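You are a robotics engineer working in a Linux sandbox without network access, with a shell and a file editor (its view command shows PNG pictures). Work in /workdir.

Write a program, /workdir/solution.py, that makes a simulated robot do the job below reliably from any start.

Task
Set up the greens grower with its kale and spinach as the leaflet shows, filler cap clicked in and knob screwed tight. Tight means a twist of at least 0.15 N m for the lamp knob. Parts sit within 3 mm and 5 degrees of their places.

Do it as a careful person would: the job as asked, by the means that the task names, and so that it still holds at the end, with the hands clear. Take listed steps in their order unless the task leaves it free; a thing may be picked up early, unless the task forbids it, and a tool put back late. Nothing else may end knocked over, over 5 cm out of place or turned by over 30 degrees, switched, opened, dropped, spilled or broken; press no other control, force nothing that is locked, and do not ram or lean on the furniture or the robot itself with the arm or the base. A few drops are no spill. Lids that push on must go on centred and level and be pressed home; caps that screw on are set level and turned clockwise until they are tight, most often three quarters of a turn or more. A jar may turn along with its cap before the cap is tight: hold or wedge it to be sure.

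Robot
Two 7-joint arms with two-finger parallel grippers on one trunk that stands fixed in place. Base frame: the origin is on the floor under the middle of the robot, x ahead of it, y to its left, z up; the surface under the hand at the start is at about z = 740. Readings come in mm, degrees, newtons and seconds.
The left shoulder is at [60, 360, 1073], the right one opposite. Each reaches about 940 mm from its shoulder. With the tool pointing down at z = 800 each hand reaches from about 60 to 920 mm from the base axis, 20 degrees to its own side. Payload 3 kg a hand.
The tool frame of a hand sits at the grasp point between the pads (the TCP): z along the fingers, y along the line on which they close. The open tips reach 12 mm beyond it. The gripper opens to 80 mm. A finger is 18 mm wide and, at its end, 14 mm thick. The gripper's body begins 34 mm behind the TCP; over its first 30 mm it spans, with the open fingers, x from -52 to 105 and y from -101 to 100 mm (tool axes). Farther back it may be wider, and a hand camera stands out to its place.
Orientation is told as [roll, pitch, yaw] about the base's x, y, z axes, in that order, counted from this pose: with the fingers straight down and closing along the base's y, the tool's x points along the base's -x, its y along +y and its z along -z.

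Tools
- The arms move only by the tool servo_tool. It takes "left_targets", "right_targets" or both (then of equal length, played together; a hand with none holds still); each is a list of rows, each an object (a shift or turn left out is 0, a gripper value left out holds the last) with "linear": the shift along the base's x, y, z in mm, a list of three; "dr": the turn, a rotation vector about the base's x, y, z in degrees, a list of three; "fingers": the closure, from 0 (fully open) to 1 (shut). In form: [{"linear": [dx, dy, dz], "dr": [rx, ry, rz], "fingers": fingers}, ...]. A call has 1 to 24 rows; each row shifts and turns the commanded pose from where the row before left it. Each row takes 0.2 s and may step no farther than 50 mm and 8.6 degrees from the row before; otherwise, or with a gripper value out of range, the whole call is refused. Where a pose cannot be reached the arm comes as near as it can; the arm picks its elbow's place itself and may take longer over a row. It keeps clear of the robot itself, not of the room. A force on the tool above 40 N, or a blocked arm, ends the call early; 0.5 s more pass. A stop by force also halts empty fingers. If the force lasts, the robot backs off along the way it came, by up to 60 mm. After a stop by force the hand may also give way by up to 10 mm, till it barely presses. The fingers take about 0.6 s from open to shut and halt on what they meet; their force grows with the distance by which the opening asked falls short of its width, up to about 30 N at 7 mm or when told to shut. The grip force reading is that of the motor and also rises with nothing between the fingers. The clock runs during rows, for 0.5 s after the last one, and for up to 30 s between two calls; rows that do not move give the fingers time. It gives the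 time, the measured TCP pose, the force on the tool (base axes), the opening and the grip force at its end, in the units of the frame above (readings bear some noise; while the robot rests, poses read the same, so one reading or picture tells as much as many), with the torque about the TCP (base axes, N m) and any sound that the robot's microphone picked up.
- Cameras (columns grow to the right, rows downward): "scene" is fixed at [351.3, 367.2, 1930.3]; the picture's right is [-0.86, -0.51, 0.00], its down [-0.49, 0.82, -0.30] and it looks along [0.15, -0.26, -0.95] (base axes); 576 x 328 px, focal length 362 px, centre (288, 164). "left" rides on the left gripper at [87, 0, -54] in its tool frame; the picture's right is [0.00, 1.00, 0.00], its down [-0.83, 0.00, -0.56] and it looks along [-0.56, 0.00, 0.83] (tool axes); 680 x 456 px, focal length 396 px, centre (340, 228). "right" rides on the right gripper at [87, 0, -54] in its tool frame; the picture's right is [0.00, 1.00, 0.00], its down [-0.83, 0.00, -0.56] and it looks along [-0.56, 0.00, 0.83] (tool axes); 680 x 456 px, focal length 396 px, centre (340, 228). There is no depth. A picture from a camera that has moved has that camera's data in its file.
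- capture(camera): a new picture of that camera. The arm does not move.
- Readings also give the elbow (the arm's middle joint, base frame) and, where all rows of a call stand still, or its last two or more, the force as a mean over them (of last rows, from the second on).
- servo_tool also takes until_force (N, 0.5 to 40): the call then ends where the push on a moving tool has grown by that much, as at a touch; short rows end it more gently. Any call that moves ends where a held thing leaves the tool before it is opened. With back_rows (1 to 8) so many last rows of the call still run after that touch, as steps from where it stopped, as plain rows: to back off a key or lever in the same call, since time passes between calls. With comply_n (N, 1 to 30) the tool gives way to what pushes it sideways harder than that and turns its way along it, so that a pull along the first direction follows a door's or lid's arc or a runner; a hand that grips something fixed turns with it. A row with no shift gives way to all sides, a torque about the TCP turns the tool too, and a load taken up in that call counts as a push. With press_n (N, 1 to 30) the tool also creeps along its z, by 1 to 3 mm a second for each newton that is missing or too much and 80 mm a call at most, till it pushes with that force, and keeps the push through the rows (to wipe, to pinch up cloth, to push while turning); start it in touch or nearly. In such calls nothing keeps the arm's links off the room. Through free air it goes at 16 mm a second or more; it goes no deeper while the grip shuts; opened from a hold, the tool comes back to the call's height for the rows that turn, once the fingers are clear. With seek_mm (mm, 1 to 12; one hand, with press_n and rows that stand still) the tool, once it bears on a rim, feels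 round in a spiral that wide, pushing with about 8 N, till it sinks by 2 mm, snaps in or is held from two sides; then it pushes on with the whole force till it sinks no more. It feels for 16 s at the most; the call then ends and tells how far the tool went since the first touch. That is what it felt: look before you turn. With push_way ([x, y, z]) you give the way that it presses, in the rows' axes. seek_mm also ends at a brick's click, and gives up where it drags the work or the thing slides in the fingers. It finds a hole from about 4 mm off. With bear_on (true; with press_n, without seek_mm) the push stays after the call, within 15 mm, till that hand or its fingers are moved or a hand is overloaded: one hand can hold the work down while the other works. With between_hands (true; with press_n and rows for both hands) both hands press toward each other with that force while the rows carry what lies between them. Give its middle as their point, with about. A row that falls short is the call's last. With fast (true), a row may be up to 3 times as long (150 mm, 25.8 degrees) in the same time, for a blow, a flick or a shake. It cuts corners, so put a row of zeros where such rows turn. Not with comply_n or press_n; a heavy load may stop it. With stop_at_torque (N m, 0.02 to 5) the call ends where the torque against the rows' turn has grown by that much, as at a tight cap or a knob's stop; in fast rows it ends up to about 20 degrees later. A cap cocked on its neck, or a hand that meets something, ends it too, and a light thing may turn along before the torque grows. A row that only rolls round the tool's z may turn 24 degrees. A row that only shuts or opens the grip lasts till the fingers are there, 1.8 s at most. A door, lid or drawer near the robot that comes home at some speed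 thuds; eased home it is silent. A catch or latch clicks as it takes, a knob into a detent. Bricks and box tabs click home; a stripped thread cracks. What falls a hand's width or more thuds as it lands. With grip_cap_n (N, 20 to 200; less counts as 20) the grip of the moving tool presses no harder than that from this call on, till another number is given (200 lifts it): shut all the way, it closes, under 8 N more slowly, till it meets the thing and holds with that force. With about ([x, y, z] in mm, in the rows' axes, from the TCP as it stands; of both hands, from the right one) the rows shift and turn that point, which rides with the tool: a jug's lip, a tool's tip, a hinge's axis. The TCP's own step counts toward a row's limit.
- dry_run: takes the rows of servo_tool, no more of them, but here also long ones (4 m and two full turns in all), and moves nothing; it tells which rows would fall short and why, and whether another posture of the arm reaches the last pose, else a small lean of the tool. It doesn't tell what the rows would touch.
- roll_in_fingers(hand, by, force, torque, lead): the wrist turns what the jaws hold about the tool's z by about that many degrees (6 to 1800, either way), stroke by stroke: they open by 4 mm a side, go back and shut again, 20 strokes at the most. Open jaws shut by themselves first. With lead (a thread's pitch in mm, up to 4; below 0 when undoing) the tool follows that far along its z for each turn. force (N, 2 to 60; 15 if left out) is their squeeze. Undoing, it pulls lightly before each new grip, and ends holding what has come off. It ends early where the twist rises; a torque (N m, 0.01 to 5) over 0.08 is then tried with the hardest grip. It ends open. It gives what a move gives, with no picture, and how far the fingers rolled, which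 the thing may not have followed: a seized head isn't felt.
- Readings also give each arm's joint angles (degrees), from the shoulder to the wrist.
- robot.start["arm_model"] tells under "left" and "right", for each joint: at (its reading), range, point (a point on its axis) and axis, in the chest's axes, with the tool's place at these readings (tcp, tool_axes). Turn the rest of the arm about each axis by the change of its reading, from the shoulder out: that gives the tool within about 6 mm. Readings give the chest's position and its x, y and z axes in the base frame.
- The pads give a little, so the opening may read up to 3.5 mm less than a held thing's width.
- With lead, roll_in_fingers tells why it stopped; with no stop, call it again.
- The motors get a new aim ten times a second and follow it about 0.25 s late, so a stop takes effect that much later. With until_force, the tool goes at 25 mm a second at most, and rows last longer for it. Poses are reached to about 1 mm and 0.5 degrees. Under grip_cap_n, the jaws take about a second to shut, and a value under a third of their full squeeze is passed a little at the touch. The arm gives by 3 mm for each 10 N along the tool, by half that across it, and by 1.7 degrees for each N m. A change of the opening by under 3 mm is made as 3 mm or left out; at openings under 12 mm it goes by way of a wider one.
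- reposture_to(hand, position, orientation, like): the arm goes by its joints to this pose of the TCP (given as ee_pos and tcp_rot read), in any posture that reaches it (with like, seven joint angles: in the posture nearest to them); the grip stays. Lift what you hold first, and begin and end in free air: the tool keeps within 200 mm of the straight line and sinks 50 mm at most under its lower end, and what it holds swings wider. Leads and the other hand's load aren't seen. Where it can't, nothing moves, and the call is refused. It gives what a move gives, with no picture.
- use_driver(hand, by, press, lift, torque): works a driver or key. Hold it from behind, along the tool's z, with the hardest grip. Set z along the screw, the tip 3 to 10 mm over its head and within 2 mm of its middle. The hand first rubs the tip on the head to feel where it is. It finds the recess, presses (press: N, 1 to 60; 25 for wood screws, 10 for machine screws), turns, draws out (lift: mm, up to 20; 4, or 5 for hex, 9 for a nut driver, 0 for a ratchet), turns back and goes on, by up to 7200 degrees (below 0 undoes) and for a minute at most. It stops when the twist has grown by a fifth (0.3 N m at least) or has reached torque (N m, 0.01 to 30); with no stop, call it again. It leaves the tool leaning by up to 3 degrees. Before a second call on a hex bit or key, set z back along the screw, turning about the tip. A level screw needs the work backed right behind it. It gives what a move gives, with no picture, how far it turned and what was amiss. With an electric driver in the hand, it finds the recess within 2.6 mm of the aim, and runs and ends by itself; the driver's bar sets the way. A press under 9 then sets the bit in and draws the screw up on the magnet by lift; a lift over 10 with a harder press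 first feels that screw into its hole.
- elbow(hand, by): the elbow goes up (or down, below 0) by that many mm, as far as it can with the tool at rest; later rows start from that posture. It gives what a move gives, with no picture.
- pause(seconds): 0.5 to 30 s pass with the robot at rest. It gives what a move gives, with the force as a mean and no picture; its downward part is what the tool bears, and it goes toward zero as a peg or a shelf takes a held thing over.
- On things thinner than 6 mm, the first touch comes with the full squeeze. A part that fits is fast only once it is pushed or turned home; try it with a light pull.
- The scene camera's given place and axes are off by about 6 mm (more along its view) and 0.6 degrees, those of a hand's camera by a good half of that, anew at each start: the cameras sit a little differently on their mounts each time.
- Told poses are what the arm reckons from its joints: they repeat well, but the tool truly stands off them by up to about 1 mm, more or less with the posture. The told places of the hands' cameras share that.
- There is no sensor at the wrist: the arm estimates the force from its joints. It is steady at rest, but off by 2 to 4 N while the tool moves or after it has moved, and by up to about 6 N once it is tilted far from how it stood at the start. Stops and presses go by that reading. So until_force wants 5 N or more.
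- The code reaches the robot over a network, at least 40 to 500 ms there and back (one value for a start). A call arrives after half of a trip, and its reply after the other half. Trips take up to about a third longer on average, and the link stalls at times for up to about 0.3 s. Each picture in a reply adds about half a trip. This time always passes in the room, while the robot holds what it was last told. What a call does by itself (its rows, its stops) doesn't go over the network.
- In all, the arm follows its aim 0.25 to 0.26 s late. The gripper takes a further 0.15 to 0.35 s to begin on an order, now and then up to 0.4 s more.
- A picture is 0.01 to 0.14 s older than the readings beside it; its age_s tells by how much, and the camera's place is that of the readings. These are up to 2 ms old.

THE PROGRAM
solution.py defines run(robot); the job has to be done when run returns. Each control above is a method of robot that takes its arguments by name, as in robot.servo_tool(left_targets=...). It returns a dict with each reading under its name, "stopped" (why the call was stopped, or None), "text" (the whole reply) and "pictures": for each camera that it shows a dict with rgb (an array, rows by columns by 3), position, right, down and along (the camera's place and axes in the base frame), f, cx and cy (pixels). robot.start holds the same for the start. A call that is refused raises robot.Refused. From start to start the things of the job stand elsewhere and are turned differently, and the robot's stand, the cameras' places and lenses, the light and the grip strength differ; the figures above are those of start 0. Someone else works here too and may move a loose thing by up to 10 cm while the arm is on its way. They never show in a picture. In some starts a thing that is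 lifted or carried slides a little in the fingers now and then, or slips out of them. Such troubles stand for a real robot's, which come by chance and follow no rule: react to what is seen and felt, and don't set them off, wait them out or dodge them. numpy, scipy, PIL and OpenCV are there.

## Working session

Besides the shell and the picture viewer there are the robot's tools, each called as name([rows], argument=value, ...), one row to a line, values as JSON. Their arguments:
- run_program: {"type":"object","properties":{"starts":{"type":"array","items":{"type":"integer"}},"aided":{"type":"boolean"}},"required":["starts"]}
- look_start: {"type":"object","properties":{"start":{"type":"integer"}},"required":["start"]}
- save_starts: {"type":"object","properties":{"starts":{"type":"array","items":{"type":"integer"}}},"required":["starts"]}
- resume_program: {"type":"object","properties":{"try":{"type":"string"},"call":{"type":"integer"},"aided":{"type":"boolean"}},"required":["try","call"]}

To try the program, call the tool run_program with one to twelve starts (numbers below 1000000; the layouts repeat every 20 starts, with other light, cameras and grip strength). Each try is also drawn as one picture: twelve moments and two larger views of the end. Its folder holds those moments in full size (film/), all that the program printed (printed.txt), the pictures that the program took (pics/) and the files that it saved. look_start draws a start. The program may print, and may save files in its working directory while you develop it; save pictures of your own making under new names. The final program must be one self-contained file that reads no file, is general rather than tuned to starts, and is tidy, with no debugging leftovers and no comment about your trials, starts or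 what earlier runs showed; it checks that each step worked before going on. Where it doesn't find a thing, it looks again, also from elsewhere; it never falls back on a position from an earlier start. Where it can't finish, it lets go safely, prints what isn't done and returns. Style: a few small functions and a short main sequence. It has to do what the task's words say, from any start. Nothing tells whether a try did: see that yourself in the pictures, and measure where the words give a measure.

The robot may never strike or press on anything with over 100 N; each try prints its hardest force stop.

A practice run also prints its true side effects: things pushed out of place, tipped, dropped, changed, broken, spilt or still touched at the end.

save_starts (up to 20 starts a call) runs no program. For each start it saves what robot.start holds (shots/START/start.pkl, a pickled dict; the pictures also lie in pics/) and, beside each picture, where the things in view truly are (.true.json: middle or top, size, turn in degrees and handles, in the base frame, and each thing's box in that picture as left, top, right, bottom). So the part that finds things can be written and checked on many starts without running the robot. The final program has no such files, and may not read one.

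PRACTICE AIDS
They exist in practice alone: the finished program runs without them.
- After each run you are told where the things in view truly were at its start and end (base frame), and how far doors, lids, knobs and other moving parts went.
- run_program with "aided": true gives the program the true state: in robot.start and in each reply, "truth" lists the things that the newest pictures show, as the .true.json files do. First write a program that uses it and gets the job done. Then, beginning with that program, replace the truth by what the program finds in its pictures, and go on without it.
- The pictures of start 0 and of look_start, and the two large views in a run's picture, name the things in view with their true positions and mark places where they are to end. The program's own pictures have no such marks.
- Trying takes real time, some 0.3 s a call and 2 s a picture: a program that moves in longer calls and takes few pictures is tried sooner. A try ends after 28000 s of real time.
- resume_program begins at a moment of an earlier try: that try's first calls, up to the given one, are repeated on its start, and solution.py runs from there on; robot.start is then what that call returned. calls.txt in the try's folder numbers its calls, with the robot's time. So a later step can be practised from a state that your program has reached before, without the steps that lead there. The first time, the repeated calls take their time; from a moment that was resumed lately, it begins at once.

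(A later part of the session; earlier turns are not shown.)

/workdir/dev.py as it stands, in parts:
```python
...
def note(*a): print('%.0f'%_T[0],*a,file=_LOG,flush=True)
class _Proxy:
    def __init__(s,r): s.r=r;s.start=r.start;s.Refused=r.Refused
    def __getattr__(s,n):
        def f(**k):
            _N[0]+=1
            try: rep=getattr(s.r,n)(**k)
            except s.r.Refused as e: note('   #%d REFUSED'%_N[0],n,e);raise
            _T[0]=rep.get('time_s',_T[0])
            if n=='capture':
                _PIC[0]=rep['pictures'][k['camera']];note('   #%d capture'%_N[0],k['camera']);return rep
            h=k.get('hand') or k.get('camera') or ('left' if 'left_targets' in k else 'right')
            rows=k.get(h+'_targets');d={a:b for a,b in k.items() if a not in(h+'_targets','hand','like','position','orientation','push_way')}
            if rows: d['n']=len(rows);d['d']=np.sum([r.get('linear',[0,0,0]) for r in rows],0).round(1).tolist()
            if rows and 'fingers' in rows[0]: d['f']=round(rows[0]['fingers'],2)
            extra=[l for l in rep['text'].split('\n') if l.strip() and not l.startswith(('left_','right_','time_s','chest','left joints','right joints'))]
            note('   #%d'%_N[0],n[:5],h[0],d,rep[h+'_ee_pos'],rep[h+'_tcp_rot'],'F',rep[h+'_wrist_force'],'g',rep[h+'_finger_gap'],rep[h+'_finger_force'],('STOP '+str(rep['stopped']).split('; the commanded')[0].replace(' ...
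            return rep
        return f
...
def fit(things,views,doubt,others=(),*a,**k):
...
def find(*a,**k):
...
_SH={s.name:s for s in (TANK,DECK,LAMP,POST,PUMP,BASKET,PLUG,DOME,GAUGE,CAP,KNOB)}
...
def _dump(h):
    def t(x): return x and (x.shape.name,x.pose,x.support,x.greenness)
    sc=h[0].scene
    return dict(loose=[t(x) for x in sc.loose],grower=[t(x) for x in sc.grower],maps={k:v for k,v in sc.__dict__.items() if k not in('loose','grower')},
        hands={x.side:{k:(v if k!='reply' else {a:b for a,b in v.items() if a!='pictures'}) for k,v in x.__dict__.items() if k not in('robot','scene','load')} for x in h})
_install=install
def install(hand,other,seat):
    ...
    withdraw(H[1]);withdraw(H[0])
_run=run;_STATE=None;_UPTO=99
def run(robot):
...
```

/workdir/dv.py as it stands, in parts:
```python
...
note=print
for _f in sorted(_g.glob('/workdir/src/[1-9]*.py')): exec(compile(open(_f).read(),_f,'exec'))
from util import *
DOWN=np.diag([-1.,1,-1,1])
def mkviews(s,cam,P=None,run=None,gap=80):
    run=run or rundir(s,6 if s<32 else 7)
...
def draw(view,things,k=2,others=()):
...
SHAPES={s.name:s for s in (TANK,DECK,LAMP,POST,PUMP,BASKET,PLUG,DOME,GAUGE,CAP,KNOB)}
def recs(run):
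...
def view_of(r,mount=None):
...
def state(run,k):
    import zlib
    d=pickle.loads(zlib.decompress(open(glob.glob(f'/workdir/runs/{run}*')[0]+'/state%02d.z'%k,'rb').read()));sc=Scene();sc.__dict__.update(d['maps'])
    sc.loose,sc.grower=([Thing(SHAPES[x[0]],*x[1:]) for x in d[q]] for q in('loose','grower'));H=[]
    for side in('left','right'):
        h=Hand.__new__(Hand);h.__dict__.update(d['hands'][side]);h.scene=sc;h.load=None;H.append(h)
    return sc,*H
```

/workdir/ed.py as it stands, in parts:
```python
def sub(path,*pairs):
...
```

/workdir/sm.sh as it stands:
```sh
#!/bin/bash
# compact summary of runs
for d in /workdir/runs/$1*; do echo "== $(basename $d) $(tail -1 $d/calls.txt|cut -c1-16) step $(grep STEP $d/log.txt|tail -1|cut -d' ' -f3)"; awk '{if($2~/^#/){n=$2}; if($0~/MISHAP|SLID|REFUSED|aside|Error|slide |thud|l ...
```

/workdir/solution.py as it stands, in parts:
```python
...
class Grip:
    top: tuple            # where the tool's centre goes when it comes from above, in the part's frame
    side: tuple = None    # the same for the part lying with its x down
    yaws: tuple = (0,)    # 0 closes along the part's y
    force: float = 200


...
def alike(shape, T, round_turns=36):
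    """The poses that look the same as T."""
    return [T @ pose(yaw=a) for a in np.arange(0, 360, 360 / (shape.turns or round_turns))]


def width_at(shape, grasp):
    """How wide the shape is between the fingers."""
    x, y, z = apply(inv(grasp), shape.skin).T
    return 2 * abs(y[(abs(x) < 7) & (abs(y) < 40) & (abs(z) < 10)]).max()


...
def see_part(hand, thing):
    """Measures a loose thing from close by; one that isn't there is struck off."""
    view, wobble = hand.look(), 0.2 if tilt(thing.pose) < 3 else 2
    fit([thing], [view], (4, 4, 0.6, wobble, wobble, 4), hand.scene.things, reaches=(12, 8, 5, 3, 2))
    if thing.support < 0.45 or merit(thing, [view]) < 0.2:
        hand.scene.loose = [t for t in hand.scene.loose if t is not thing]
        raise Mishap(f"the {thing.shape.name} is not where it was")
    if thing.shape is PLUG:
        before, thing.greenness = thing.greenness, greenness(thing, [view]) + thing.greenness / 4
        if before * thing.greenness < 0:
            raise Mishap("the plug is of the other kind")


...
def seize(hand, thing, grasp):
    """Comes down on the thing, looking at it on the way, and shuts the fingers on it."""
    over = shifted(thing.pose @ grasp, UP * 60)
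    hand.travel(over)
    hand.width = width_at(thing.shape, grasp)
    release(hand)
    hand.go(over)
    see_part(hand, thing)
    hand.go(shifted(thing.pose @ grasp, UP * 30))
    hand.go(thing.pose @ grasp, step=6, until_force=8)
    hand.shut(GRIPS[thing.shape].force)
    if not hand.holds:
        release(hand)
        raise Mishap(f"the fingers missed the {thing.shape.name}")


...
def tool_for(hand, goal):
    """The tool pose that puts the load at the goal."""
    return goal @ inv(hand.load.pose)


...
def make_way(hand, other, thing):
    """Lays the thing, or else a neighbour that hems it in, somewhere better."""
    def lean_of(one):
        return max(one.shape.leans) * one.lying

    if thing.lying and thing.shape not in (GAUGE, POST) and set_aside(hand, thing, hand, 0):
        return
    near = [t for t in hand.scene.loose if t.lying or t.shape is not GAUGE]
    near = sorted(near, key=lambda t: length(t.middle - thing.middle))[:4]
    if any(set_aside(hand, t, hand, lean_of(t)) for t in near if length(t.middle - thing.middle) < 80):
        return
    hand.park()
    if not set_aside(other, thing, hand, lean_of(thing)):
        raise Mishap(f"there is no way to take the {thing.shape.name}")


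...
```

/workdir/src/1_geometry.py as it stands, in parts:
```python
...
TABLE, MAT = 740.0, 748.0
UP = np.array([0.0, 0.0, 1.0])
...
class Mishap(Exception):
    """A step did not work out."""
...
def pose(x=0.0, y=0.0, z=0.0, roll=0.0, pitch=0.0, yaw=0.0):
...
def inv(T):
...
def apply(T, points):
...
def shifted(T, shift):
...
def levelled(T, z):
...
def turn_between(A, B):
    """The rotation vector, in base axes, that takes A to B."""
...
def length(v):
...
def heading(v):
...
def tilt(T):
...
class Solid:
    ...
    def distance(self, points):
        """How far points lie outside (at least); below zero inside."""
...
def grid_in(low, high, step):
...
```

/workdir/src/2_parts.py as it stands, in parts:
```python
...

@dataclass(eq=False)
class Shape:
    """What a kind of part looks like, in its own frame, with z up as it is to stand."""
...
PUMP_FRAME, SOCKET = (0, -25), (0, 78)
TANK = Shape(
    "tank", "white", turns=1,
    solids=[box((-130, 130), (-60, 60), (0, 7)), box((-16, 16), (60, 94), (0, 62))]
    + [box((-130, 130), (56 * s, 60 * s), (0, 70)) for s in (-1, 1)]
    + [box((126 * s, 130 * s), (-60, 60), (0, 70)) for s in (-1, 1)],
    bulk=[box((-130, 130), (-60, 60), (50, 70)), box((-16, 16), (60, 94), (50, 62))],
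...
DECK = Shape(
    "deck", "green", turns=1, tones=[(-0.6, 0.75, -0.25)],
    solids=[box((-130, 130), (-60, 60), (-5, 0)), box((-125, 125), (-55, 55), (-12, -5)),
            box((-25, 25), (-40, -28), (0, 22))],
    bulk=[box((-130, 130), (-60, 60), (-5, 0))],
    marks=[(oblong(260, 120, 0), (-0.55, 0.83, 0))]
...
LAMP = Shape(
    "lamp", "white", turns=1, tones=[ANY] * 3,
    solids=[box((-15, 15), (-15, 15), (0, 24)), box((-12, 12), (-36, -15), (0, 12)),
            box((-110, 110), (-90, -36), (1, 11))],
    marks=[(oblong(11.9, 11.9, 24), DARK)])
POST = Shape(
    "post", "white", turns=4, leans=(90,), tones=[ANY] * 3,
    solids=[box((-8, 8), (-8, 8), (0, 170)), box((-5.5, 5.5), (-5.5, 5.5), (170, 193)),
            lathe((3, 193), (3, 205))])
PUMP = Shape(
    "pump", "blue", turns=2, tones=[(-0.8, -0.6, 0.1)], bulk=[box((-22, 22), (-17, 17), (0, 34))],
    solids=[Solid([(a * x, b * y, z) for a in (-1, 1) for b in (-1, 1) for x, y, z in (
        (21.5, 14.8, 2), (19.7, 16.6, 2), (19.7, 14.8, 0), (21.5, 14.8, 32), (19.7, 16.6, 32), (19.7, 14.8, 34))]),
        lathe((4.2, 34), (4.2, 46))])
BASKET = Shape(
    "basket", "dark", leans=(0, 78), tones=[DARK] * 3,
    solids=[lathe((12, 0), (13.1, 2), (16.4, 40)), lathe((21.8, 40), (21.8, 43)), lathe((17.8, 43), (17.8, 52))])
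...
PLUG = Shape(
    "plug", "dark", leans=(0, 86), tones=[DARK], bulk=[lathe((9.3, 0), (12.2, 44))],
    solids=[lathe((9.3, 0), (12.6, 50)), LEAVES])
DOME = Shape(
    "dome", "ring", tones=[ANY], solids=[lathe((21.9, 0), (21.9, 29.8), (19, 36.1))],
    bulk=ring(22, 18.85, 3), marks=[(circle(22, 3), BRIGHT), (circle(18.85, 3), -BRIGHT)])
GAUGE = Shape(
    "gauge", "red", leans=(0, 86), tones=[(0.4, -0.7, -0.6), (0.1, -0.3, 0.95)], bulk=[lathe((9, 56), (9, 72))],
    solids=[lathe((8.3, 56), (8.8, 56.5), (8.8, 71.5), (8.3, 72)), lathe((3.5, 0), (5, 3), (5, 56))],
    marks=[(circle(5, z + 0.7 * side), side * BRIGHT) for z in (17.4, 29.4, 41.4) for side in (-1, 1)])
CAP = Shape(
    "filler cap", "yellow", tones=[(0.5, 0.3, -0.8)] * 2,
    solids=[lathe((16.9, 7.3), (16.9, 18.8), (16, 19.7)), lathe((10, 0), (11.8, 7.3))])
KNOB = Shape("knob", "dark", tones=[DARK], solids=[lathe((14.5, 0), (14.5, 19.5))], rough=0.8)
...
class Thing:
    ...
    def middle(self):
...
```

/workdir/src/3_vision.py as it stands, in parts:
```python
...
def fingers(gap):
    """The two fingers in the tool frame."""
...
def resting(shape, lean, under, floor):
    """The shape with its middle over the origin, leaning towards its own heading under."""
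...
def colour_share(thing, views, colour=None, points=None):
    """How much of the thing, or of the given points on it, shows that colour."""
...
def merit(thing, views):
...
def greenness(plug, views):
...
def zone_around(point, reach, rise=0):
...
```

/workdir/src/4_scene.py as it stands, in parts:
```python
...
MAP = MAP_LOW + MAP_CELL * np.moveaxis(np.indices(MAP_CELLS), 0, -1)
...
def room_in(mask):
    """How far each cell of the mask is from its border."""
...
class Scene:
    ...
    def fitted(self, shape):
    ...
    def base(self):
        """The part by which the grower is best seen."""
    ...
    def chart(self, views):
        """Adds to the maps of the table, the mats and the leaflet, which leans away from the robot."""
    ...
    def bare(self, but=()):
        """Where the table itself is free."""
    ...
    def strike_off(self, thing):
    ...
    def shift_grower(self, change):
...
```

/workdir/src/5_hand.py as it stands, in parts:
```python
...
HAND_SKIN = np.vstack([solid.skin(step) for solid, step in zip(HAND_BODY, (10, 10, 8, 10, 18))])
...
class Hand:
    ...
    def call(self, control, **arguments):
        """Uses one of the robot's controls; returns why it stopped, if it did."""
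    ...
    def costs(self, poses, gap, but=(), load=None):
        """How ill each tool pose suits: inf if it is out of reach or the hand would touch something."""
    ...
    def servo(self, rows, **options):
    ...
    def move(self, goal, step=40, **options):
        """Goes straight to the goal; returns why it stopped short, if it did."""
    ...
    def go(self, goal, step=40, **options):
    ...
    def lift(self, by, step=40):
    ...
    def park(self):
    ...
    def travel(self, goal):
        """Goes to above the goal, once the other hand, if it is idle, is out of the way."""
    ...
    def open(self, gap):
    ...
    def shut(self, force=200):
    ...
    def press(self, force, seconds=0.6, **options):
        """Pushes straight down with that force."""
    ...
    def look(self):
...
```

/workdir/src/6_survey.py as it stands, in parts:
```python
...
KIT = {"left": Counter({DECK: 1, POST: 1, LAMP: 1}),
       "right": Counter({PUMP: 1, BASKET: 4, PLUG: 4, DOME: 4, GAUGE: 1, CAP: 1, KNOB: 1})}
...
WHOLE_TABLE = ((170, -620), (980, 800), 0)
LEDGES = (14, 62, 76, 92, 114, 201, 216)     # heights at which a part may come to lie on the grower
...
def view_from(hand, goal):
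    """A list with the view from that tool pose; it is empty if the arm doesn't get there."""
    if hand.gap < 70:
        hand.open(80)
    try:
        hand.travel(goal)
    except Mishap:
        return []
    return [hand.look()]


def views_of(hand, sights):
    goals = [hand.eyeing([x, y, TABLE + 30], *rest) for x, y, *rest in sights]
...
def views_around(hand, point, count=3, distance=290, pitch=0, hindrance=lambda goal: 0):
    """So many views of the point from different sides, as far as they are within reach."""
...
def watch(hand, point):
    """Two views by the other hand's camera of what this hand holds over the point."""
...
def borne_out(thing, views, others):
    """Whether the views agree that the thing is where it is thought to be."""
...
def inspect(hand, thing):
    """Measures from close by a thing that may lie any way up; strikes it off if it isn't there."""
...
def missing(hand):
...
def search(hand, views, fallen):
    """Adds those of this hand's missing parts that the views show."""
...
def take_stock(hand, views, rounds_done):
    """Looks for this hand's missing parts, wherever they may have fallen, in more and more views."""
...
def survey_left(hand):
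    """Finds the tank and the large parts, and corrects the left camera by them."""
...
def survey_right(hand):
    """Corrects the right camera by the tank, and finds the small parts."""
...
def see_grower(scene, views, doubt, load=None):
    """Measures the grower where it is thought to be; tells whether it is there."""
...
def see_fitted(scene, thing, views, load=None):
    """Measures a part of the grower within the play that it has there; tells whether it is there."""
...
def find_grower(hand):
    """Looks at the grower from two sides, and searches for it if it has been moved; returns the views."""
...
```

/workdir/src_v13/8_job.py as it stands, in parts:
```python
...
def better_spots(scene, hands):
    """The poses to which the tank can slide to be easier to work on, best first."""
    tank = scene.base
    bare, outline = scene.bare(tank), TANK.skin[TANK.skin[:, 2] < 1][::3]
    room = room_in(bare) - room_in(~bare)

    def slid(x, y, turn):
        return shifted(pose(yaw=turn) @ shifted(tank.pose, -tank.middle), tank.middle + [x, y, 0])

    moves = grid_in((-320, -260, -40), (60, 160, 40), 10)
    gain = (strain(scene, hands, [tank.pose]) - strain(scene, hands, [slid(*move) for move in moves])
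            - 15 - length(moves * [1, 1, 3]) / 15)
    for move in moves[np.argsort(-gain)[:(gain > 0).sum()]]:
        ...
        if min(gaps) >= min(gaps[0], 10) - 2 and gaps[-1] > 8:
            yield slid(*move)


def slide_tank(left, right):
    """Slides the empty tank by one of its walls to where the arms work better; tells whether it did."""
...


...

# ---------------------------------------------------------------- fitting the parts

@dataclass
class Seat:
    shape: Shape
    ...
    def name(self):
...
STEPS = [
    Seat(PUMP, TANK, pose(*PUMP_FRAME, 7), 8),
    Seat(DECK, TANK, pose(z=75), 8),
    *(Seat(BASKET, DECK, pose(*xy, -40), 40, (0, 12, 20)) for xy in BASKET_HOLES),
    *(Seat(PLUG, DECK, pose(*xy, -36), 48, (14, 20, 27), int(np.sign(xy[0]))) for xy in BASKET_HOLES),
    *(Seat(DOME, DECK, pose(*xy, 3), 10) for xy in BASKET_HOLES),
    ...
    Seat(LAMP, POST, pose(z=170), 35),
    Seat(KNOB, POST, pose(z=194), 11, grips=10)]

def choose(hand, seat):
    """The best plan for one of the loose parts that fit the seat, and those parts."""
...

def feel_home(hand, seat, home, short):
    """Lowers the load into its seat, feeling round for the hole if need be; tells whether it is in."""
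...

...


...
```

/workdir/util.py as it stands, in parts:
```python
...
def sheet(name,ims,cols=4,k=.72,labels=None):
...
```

```bash
cd /workdir && python3 - <<'E'
from ed import sub
sub('6_survey.py',('''    if hand.gap < 70:
        hand.open(80)
    try:
        hand.travel(goal)
    except Mishap:
        return []
''','''    try:
        hand.travel(goal)
    except Mishap:
        return []
    if hand.gap < 70:
        hand.open(80)
'''))
E
cat > src/7_handling.py <<'E'


# ---------------------------------------------------------------- taking and putting down

@dataclass
class Grip:
    top: tuple            # where the tool's centre goes when it comes from above, in the part's frame
    side: float = None    # the height on its axis at which it is taken when it lies
    yaws: tuple = (0,)    # 0 closes along the part's y
    force: float = 200


GRIPS = {
    TANK: Grip((0, -58, 58)), DECK: Grip((0, -34, 14), yaws=(0, 180)), LAMP: Grip((0, 0, 25.5), yaws=(0, 180)),
    PUMP: Grip((0, 0, 35), 22, yaws=(90,)), POST: Grip((0, 0, 152), 128), BASKET: Grip((0, 0, 56), 42),
    PLUG: Grip((0, 0, 49), 41, force=20), DOME: Grip((0, 0, 16), 17, force=20), GAUGE: Grip((0, 0, 70), 64),
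    CAP: Grip((0, 0, 21.5), 17), KNOB: Grip((0, 0, 17), 14)}
SLACK = 10     # how much wider than a part the fingers open


@dataclass
class Plan:
    cost: float = np.inf
    thing: Thing = None
    start: np.ndarray = None     # the thing's pose, turned to suit the grasp
    grasp: np.ndarray = None     # the tool in the thing's frame
    goal: np.ndarray = None      # the thing's pose at the end
    short: float = 0             # how far above the goal the fingers have to let go


def alike(shape, T, round_turns=36):
    """The poses that look the same as T."""
    return [T @ pose(yaw=a) for a in np.arange(0, 360, 360 / (shape.turns or round_turns))]


def width_at(shape, grasp):
    """How wide the shape is between the fingers."""
    x, y, z = apply(inv(grasp), shape.skin).T
    return 2 * abs(y[(abs(x) < 8) & (abs(y) < 40) & (abs(z) < 10)]).max(initial=0)


def underside(thing):
    """The heading, in the thing's own frame, of the side on which it lies."""
    under = heading(-thing.pose[2, :3])
    return round(under / 90) * 90 if thing.shape.turns else under


def grasps_from_above(thing):
    grip = GRIPS[thing.shape]
    return [(shifted(pose(*grip.top, yaw=yaw, pitch=lean), UP * rise) @ DOWN, 3 * abs(lean))
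            for lean, rise in ((0, 0), (14, 1.5), (-14, 1.5), (26, 2.5), (-26, 2.5)) for yaw in grip.yaws]


def grasps_from_the_side(thing):
    """Grasps with the fingers closing level across a thing that doesn't stand upright."""
    shape, slope = thing.shape, tilt(thing.pose)
    side = pose(z=GRIPS[shape].side if slope < 125 else shape.middle[2], yaw=underside(thing))
    return [(shifted(side @ pose(pitch=-lean), thing.pose[2, :3] * rise) @ pose(yaw=yaw) @ DOWN,
             abs(lean - slope / 2) + 4 * rise + yaw / 20)
            for lean in (45, 56, 66, 78, 90, 105, 120, 135, 150) if abs(lean - slope) < 50
            for rise in (2.5, 5.5, 8.5, 12) for yaw in (0, 180)]


def ways_to_hold(thing):
    """The thing's like poses, and grasps in its frame with how awkward they are, the best first."""
    shape = thing.shape
    sideways = thing.lying and GRIPS[shape].side
    starts = [T for T in alike(shape, thing.pose) if not sideways or length(T[2] - thing.pose[2]) < 0.15]
    grasps = [(grasp, awkward) for grasp, awkward in (grasps_from_the_side if sideways else grasps_from_above)(thing)
              if shape.distance(apply(grasp, HAND_SKIN)).min() > 4 and width_at(shape, grasp) > 9]
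    return starts, sorted(grasps, key=lambda pair: pair[1])


def plan(hand, thing, goals, shorts=(0,), level=False):
    """The handiest way to take the thing to one of the goals; with level, only with the tool along its axis."""
    best = Plan()
    starts, grasps = ways_to_hold(thing)
    for grasp, awkward in grasps:
        if awkward >= best.cost or level and grasp[2, 2] > -0.99:
            break
        gap = width_at(thing.shape, grasp) + SLACK
        take = awkward + hand.costs([T @ grasp for T in starts], gap, [thing])
        for short in shorts:
            if take.min() + short < best.cost:
                put = short + hand.costs([shifted(T, UP * short) @ grasp for T in goals], gap, [thing],
                                         Thing(thing.shape, inv(grasp)))
                if take.min() + put.min() < best.cost:
                    best = Plan(take.min() + put.min(), thing, starts[take.argmin()], grasp,
                                goals[put.argmin()], short)
    return best


def see_part(hand, thing):
    """Measures a loose thing from close by; one that isn't there is struck off."""
    view, wobble = hand.look(), 0.2 if tilt(thing.pose) < 3 else 2
    fit([thing], [view], (4, 4, 0.6, wobble, wobble, 4), hand.scene.things, reaches=(12, 8, 5, 3, 2))
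    if thing.support < 0.45 or merit(thing, [view]) < 0.2:
        if not thing.seat:
            hand.scene.strike_off(thing)
        raise Mishap(f"the {thing.shape.name} is not where it was")
    if thing.shape is PLUG:
        before, thing.greenness = thing.greenness, greenness(thing, [view]) + thing.greenness / 4
        if before * thing.greenness < 0:
            raise Mishap("the plug is of the other kind")


def release(hand, rise=40):
    hand.open(hand.width + SLACK)
    hand.lift(rise, step=15)


def seize(hand, thing, grasp):
    """Comes down on the thing, looking at it on the way, and shuts the fingers on it."""
    over = shifted(thing.pose @ grasp, UP * 60)
    hand.travel(over)
    hand.width = width_at(thing.shape, grasp)
    hand.open(hand.width + SLACK)
    hand.go(over)
    see_part(hand, thing)
    goal = thing.pose @ grasp
    hand.go(shifted(goal, UP * 30))
    if hand.move(goal, step=6, until_force=8):
        if hand.pose[2, 3] > goal[2, 3] + 4:
            raise Mishap(f"the fingers touched something above the {thing.shape.name}")
        hand.lift(2)
    hand.shut(GRIPS[thing.shape].force)
    if not hand.holds:
        release(hand)
        raise Mishap(f"the fingers missed the {thing.shape.name}")


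def pick(hand, way):
    thing = way.thing
    thing.pose = way.start
    seize(hand, thing, way.grasp)
    held = inv(hand.pose) @ thing.pose
    held[1, 3] -= apply(held, way.grasp[:3, 3])[1]
    hand.scene.strike_off(thing)
    hand.load, hand.source = Thing(thing.shape, held, greenness=thing.greenness), thing.pose
    hand.lift(30, step=12)


def see_load(hand, views):
    """Measures how the load sits in the fingers, in which it may have slid or turned."""
    shape, tool, best = hand.load.shape, hand.pose, (0.35, hand.pose @ hand.load.pose)
    droop = 2 if shape in (DECK, LAMP) else 0.5
    slips = [(slid, 0) for slid in (0, 3, 7, 11, 15)] + list(itertools.product((0, 6, 12), (-8, 8, -18, 18)))
    for slid, turned in slips:
        load = Thing(shape, shifted(tool @ pose(pitch=turned) @ hand.load.pose, -UP * slid))
        deep = 2.5 if slid or turned else 0.3 * len(views) ** 2
        doubt = (2.5, 1, deep, droop, 5, 1) if turned else (1.5, 1, deep, droop, 0.5 * len(views), 0.7)
        fit([load], views, doubt, hand.scene.grower, reaches=(12, 8, 5, 3.5), axes=tool[:3, :3])
        rating = load.support - 0.1 * bool(slid or turned) - 0.1 * bool(turned)
        if rating > best[0]:
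            best = rating, load.pose
            if slid or turned: note("SLID?", shape.name, slid, turned, round(rating, 2))
        if best[0] > 0.8:
            break
    hand.load.pose = inv(tool) @ best[1]
    return Thing(shape, best[1])


def tool_for(hand, goal):
    """The tool pose that puts the load at the goal."""
    return goal @ inv(hand.load.pose)


def put_down(hand, goal):
    hand.travel(tool_for(hand, goal))
    if tilt(hand.load.pose) > 150:
        see_load(hand, [hand.look()])
    hand.go(shifted(tool_for(hand, goal), UP * 25))
    hand.move(shifted(tool_for(hand, goal), -UP), step=4, until_force=5)
    thing = Thing(hand.load.shape, goal, greenness=hand.load.greenness)
    hand.scene.loose.append(thing)
    release(hand)
    return thing


def free_spots(hand, thing, owner):
    """Roomy spots on the table that both this hand and the thing's owner reach."""
    room = np.minimum(room_in(hand.scene.bare([thing])), thing.shape.size / 2 + 90)
    handy = room - abs(length(MAP - owner.shoulder[:2]) - 560) / 5 - length(MAP - thing.middle[:2]) / 50
    handy[(room < thing.shape.size / 2 + 15) | (abs(length(MAP - hand.shoulder[:2]) - 570) > 190)] = -np.inf
    for _ in range(3):
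        if handy.max() > -np.inf:
            spot = MAP[np.unravel_index(handy.argmax(), handy.shape)]
            handy[length(MAP - spot) < 100] = -np.inf
            yield spot


def set_aside(hand, thing, owner, lean):
    """Lays the thing, at that lean, where its owner takes it easily; tells whether it could."""
    rest = resting(thing.shape, lean, underside(thing) * thing.lying, TABLE)
    for spot in free_spots(hand, thing, owner):
        yaws = heading(owner.shoulder[:2] - spot) + (np.arange(-60, 61, 20) if lean else np.arange(0, 360, 20))
        way = plan(hand, thing, [pose(*spot, yaw=yaw) @ rest for yaw in yaws], shorts=(0, 3))
        if way.cost < np.inf:
            note("aside", hand.side, thing.shape.name, round(tilt(thing.pose)), "to", lean, spot)
            pick(hand, way)
            inspect(owner, put_down(hand, shifted(way.goal, UP * (way.short + 1 if way.short else 0))))
            return True
    return False


def tidy_up(hand, thing, owner):
    """Stands the thing up on a free spot, or else lays it there; tells whether it could."""
    leans = (0, 90) if thing.lying else (0,)
    if thing.shape in (GAUGE, POST):
        leans = (max(thing.shape.leans),)
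    return any(set_aside(hand, thing, owner, lean) for lean in leans)


def make_way(hand, thing):
    """Puts the thing, or else a neighbour that hems it in, somewhere better."""
    near = [t for t in hand.scene.loose if t is not thing and length(t.middle - thing.middle) < 60 + t.shape.size / 2]
    near.sort(key=lambda t: length(t.middle - thing.middle))
    for one in [thing] + near:
        owner = hand if one.shape in KIT[hand.side] else hand.other
        if tidy_up(owner, one, owner) or tidy_up(owner.other, one, owner):
            return
    raise Mishap(f"there is no way to take the {thing.shape.name}")
E
python3 - <<'E'
import sys;sys.path.insert(0,'/workdir')
from ed import sub
sub('8_job.py',
("bare, outline = scene.bare(tank)","bare, outline = scene.bare(scene.grower)"),
("    tank = scene.base\n    bare","    tank = scene.fitted(TANK)\n    bare"),
(("def slide_tank","# ---------------------------------------------------------------- fitting"),'''def slide_tank(hand):
    """Slides the tank by a wall or by its socket to where the arms work better; tells whether it did."""
    scene, tank = hand.scene, hand.scene.fitted(TANK)
    holds = [(0, -58, 58, 0), (-40, 58, 58, 0), (40, 58, 58, 0), (-128, 0, 58, 90), (128, 0, 58, 90)]
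    grasps = [pose(x, y, z, yaw=yaw + flip) @ pose(**lean) @ DOWN
              for x, y, z, yaw in (holds if scene.base is tank else [(*SOCKET, 54, 90)])
              for flip in (0, 180) for lean in ({}, {"pitch": 18}, {"pitch": -18})]
    for goal in itertools.islice(better_spots(scene, (hand, hand.other)), 20):
        way, gap = (inv(tank.pose) @ goal)[:3, 3], width_at(TANK, grasps[0]) + SLACK
        cost = (hand.costs([tank.pose @ grasp for grasp in grasps], gap, [tank])
                + hand.costs([goal @ grasp for grasp in grasps], gap, scene.grower))
        cost += [abs(np.cross(grasp[:3, 3], way)[2]) / length(way) + 2 * (180 - tilt(grasp)) for grasp in grasps]
        if cost.min() < np.inf:
            grasp = grasps[cost.argmin()]
            note("slide", way.round(), turn_between(tank.pose, goal).round(), grasp[:3, 3])
            seize(hand, tank, grasp)
            hand.move(goal @ grasp, step=10)
            scene.shift_grower(levelled(hand.aim @ inv(grasp), TABLE) @ inv(tank.pose))
            release(hand)
            return True
    return False


def bring_near(hand):
    """Slides the tank, if need be, till both arms reach all its seats."""
    for _ in range(4):
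        try:
            if not slide_tank(hand):
                return
        except Mishap as mishap:
            note("MISHAP", mishap)
        hand.scene.chart(find_grower(hand))


'''),
("@dataclass\nclass Seat","@dataclass(eq=False)\nclass Seat"),
("Seat(KNOB, POST, pose(z=194), 11, grips=10)]","Seat(KNOB, LAMP, pose(z=24), 11, grips=9)]"),
(("def feel_home",None),'''def feel_home(hand, seat, home, short, seek):
    """Lowers the load into its seat, with seek feeling round for the hole; tells whether it is in."""
    def left_over():
        return hand.pose[2, 3] - home[2, 3] - short - seat.grips

    hand.go(shifted(home, UP * (seat.depth + 4)), step=10)
    touched = hand.move(shifted(home, UP * (short or -5)), step=4 if seat.depth > 20 else 2, until_force=6)
    note("depth", seat.name, (hand.pose[:3, 3] - home[:3, 3]).round(2))
    if seek and left_over() > 2 and seat.shape is not PLUG:
        hand.press(8, seek_mm=4)
        note("depth after seek", seat.name, (hand.pose[:3, 3] - home[:3, 3]).round(2))
    return bool(touched or short) and left_over() < 2


def click_in(hand):
    for force in (26, 30):
        if not re.search("snap|click", hand.heard):
            hand.press(force, 2)
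    if not re.search("snap|click", hand.heard):
        raise Mishap("the filler cap did not click in")


def screw_tight(hand, home):
    hand.load = None
    for _ in range(5):
        stopped = hand.call(hand.robot.roll_in_fingers, hand=hand.side, by=1200, force=25, torque=0.22, lead=1.25)
        hand.aim = hand.pose
        note("screw", (hand.pose[:3, 3] - home[:3, 3]).round(2))
        if stopped and "torque" in stopped:
            return
    raise Mishap("the knob does not get tight")


def observe(hand, seat, helped):
    """Measures the load and its seat; helped, by the other hand's camera as well."""
    scene, host = hand.scene, hand.scene.fitted(seat.on)
    views = [hand.look()] if tilt(hand.load.pose) > 150 else []
    if helped or not views:
        views += watch(hand, (host.pose @ seat.place)[:3, 3] + UP * seat.depth)
    if not views:
        return
    load = see_load(hand, views)
    if seat.shape is DECK and not helped:
        return
    there = see_grower(scene, views, 3, load)
    if host is not scene.base:
        there = see_fitted(scene, host, views, load) or there and host.shape is TANK
    if not there:
        raise Mishap("the grower is not where it was")


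def insert(hand, seat, way):
    """Sets the load into its seat and lets go."""
    scene, host = hand.scene, hand.scene.fitted(seat.on)
    place = inv(host.pose) @ way.goal

    def home():
        return tool_for(hand, host.pose @ place)

    hand.travel(shifted(home(), UP * (seat.depth + 30)))
    if tilt(hand.load.pose) > 150:
        observe(hand, seat, helped=False)
    for attempt in range(3):
        hand.go(shifted(home(), UP * (seat.depth + 22)))
        observe(hand, seat, helped=attempt > 0)
        hand.heard, scene.highest = "", max(scene.top, Thing(seat.shape, way.goal).top)
        if feel_home(hand, seat, home(), way.short, seek=attempt > 0):
            break
        hand.lift(seat.depth + 8, step=10)
    else:
        raise Mishap(f"the {seat.name} does not go in")
    if seat.shape is CAP:
        click_in(hand)
    if seat.shape is KNOB:
        screw_tight(hand, home())
    release(hand, 50)


def seated(scene, seat, views):
    """Tells whether the views show a part in the seat, and if so adds it to the grower."""
    due = scene.fitted(seat.on).pose @ seat.place
    part = Thing(seat.shape, due)
    if seat.shape is PLUG:
        face = grid_in((-7, -7, 50), (7, 7, 50), 2)
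        shares = [colour_share(part, views, colour, face) for colour in ("soil", "green", "purple")]
        note("plant", np.round(shares, 2))
        good = sum(shares) > 0.4
    else:
        fit([part], views, (2, 2, 2, 3, 3, 3), scene.things, reaches=(10, 7, 5, 3, 2))
        off, askew = length((part.pose - due)[:3, 3]), tilt(inv(due) @ part.pose)
        note("seated", seat.name, (part.pose - due)[:3, 3].round(1), round(askew, 1), round(part.support, 2), round(colour_share(part, views), 2))
        good = part.support > 0.5 and colour_share(part, views) > 0.2 and off < 3.5 and askew < 5
    if good:
        scene.grower.append(Thing(seat.shape, due, seat=seat))
    return good


def install(hand, seat):
    """Fits one part and looks that it sits right."""
    scene = hand.scene
    if seat.shape in (DECK, POST):
        see_fitted(scene, scene.fitted(TANK), find_grower(hand))
    for _ in range(5):
        way, parts = choose(hand, seat)
        if way.cost < np.inf:
            break
        make_way(hand, min(parts, key=lambda part: tilt(part.pose)))
    else:
        raise Mishap(f"there is no way to fit the {seat.name}")
    pick(hand, way)
    insert(hand, seat, way)
    if not (tilt(hand.aim) > 150 and seated(scene, seat, [hand.look()]) or seated(scene, seat, find_grower(hand))):
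        raise Mishap(f"the {seat.name} is not seen in its place")


def recover(hand, seat):
    """After a mishap: puts back what is held, and looks what is where now."""
    scene, spot = hand.scene, hand.pose[:3, 3] * [1, 1, 0] + UP * (TABLE + 30)
    for holder in (hand, hand.other):
        if holder.load:
            put_down(holder, holder.source)
    views = find_grower(hand) + views_around(hand, spot, 3, 340, 8)
    if seat.shape in missing(hand) and not seat.grips:
        seated(scene, seat, views)
    domes = [t for t in scene.grower if t.shape is DOME and not scene.fitted(LAMP)]
    for thing in scene.loose + domes:
        if not borne_out(thing, views, scene.things):
            note("struck", brief(thing))
            scene.strike_off(thing)
    take_stock(hand, views, 0)
    if not scene.fitted(POST):
        bring_near(hand if hand.side == "left" else hand.other)


def to_do(scene):
    return [seat for seat in STEPS if not any(thing.seat is seat for thing in scene.grower)]


def assemble(left, right):
    """Takes the leaflet's steps in their order, and tries again after a mishap."""
    setbacks, troubled = Counter(), False
    while to_do(left.scene):
        seat = to_do(left.scene)[0]
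        try:
            (recover if troubled else install)(left if seat.shape in KIT["left"] else right, seat)
            troubled = False
        except Mishap as mishap:
            note("MISHAP", mishap)
            setbacks[seat] += 1
            troubled = True
            if setbacks[seat] > 7:
                raise


def prepare(left, right):
    left_views = survey_left(left)
    bring_near(left)
    take_stock(right, survey_right(right), 1)
    take_stock(left, left_views, 1)


def withdraw(hand):
    """Lays down what the hand still holds and takes the hand away."""
    try:
        if hand.load:
            put_down(hand, hand.source)
        hand.park()
    except Mishap as mishap:
        print(f"The {hand.side} hand could not be withdrawn: {mishap}.")


def run(robot):
    scene = Scene()
    left, right = Hand(robot, "left", scene), Hand(robot, "right", scene)
    left.other, right.other = right, left
    try:
        prepare(left, right)
        assemble(left, right)
    except Mishap as mishap:
        print(f"Stopped, as {mishap}. Not fitted: {', '.join(seat.name for seat in to_do(scene))}.")
    withdraw(right)
    withdraw(left)
'''))
sub('7_handling.py',('''        if not thing.seat:
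            hand.scene.strike_off(thing)
''','''        if thing.shape is not TANK:
            hand.scene.strike_off(thing)
'''))
sub('/workdir/dev.py',
("class _Proxy:",'''def brief(t,views=None): return (t.shape.name[:3], *t.middle.round().astype(int).tolist(), round(tilt(t.pose)), round(float(merit(t, views) if views else t.support), 2), *([round(float(t.greenness), 2)] if t.shape is PLUG else []))
_DROP=0;_rng=np.random.default_rng()
class _Proxy:'''),
("(x.shape.name,x.pose,x.support,x.greenness)","(x.shape.name,x.pose,x.support,x.greenness,STEPS.index(x.seat) if x.seat else None)"),
("not in('robot','scene','load')","not in('robot','scene','load','other')"),
(("_install=install","_run=run;"),'''_install=install;_SAVED=set()
def install(hand,seat):
    k=STEPS.index(seat)
    if k>=_UPTO: raise KeyError('upto')
    if k not in _SAVED:
        _SAVED.add(k);d=_dump((hand,hand.other));d['k']=k;d['n']=_N[0]
        note('STEP',k,seat.name,'after call',_N[0]-_REF[0])
        open('state%02d.z'%k,'wb').write(_z.compress(_pk.dumps(d)))
    return _install(hand,seat)
_recover=recover
def recover(hand,seat):
    if not(hand.load or hand.other.load):
        d=_dump((hand,hand.other));d['k']=STEPS.index(seat);d['n']=_N[0];d['troubled']=1
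        note('RECOVER',_N[0],'after call',_N[0]-_REF[0]);open('state%02d.z'%_N[0],'wb').write(_z.compress(_pk.dumps(d)))
    return _recover(hand,seat)
def _load(robot,d):
    _N[0]=d['n'];sc=Scene();sc.__dict__.update(d['maps'])
    sc.loose,sc.grower=([Thing(_SH[x[0]],*x[1:4],STEPS[x[4]] if len(x)>4 and x[4] is not None else None) for x in d[k]] for k in('loose','grower'));H=[]
    for t,s in zip(sc.grower[1:],STEPS): t.seat=t.seat or s
    for side in('left','right'):
        h=Hand.__new__(Hand);h.__dict__.update(d['hands'][side]);h.robot=robot;h.scene=sc;h.load=None;H.append(h)
    H[0].other,H[1].other=H[1],H[0];return H
def _resume(robot):
    d=_pk.loads(_z.decompress(_b.b64decode(_STATE)));H=_load(robot,d)
    try:
        if _EXP: _EXP(*H)
        if d.get('troubled'):
            s=STEPS[d['k']];recover(H[s.shape not in KIT['left']],s)
        assemble(*H)
    except Mishap as m: print('stopped',m)
    withdraw(H[1]);withdraw(H[0])
_swing=Hand.swing;_DROPPED=Counter()
def _swing2(self,goal):
    if self.load and _DROP and _rng.random()<_DROP/(1+3*_DROPPED[self.load.shape]):
        _DROPPED[self.load.shape]+=1;way=(goal-self.aim)[:3,3]*_rng.uniform(0,1);way[2]=0
        n=int(length(way)/45)+4;rows=[{'linear':(way/n).tolist()} for _ in range(n)];rows[-4]['fingers']=1-(self.width+7)/80
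        note('INJECT',self.load.shape.name);self.servo(rows);self.servo([{'fingers':1.}]);self.aim=self.pose
    _swing(self,goal)
Hand.swing=_swing2
_EXP=None;_REF=[0]
'''),
("except s.r.Refused as e: note(","except s.r.Refused as e: _REF[0]+=1;note("),
)
sub('/workdir/dv.py',("from util import *\n","from util import *\ndef brief(t,views=None): return (t.shape.name[:3], *t.middle.round().astype(int).tolist(), round(tilt(t.pose)), round(float(merit(t, views) if views else t.support), 2))\n"),
("Thing(SHAPES[x[0]],*x[1:])","Thing(SHAPES[x[0]],*x[1:4])"),("    return sc,*H","    H[0].other,H[1].other=H[1],H[0]\n    return sc,*H"))
E
sed -i 's/MISHAP|SLID|REFUSED|aside|Error|slide |thud|limit|crack/MISHAP|SLID|REFUSED|aside|Error|slide |limit|crack|INJECT|inspect|after seek/' sm.sh
./build.sh; cat > t5.py <<'E'
from dv import *
import time
sc,L,R_=state('013_start49',16);R=recs('013_start49')
ns=[n for n in R if 356<n<377];print(ns);V=[view_of(R[n]) for n in ns]
sc.loose=[t for t in sc.loose if t.shape is not POST]
t0=time.time();zones=[WHOLE_TABLE]+[zone_around(sc.base.middle,170,r) for r in LEDGES[:5]]
F=find({POST:1},V,zones,sc.things,True);print([brief(t,V) for t in F],time.time()-t0)
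sc.loose+=F;seat=STEPS[16]
t0=time.time();way,_=choose(L,seat);print(way.cost,way.grasp,time.time()-t0)
sheet('a',[draw(v,F,1) for v in V[:6]],3,.9)
sc,L,R_=state('013_start49',11);V=[view_of(R[n]) for n in (262,264)]
t0=time.time();F=find({DOME:1},V,zones,sc.things,True);print([brief(t,V) for t in F],F[0].pose.round(2),time.time()-t0)
t=F[0];fl=Thing(DOME,t.pose@pose(z=6,roll=180));fit([fl],V,(3,3,3,3,3,3));print(merit(fl,V))
sc.loose=[x for x in sc.loose if x.shape is not DOME]+F
t0=time.time();way,_=choose(R_,STEPS[11]);print(way.cost,way.grasp,time.time()-t0)
E
python3 t5.py
```

```text
[360, 362, 364, 366, 368, 370, 372, 374, 376]
[('pos', 403, 321, 747, 90, 0.62)] 55.413692474365234
plan post [124]
124.17137810119905 [[ -0.5591929    0.           0.82903757 -11.99436094]
 [  0.           1.           0.          -0.3677132 ]
 [ -0.82903757   0.          -0.5591929  128.00962615]
 [  0.           0.           0.           1.        ]] 0.4114995002746582
[('dom', 651, -74, 762, 90, 0.65)] [[ 0.0000e+00  2.4000e-01 -9.7000e-01  6.6807e+02]
 [ 0.0000e+00 -9.7000e-01 -2.4000e-01 -7.0100e+01]
 [-1.0000e+00 -0.0000e+00 -0.0000e+00  7.6243e+02]
 [ 0.0000e+00  0.0000e+00  0.0000e+00  1.0000e+00]] 8.693675756454468
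0.4813293530141479
plan dome [9999]
inf None 0.45700740814208984
```

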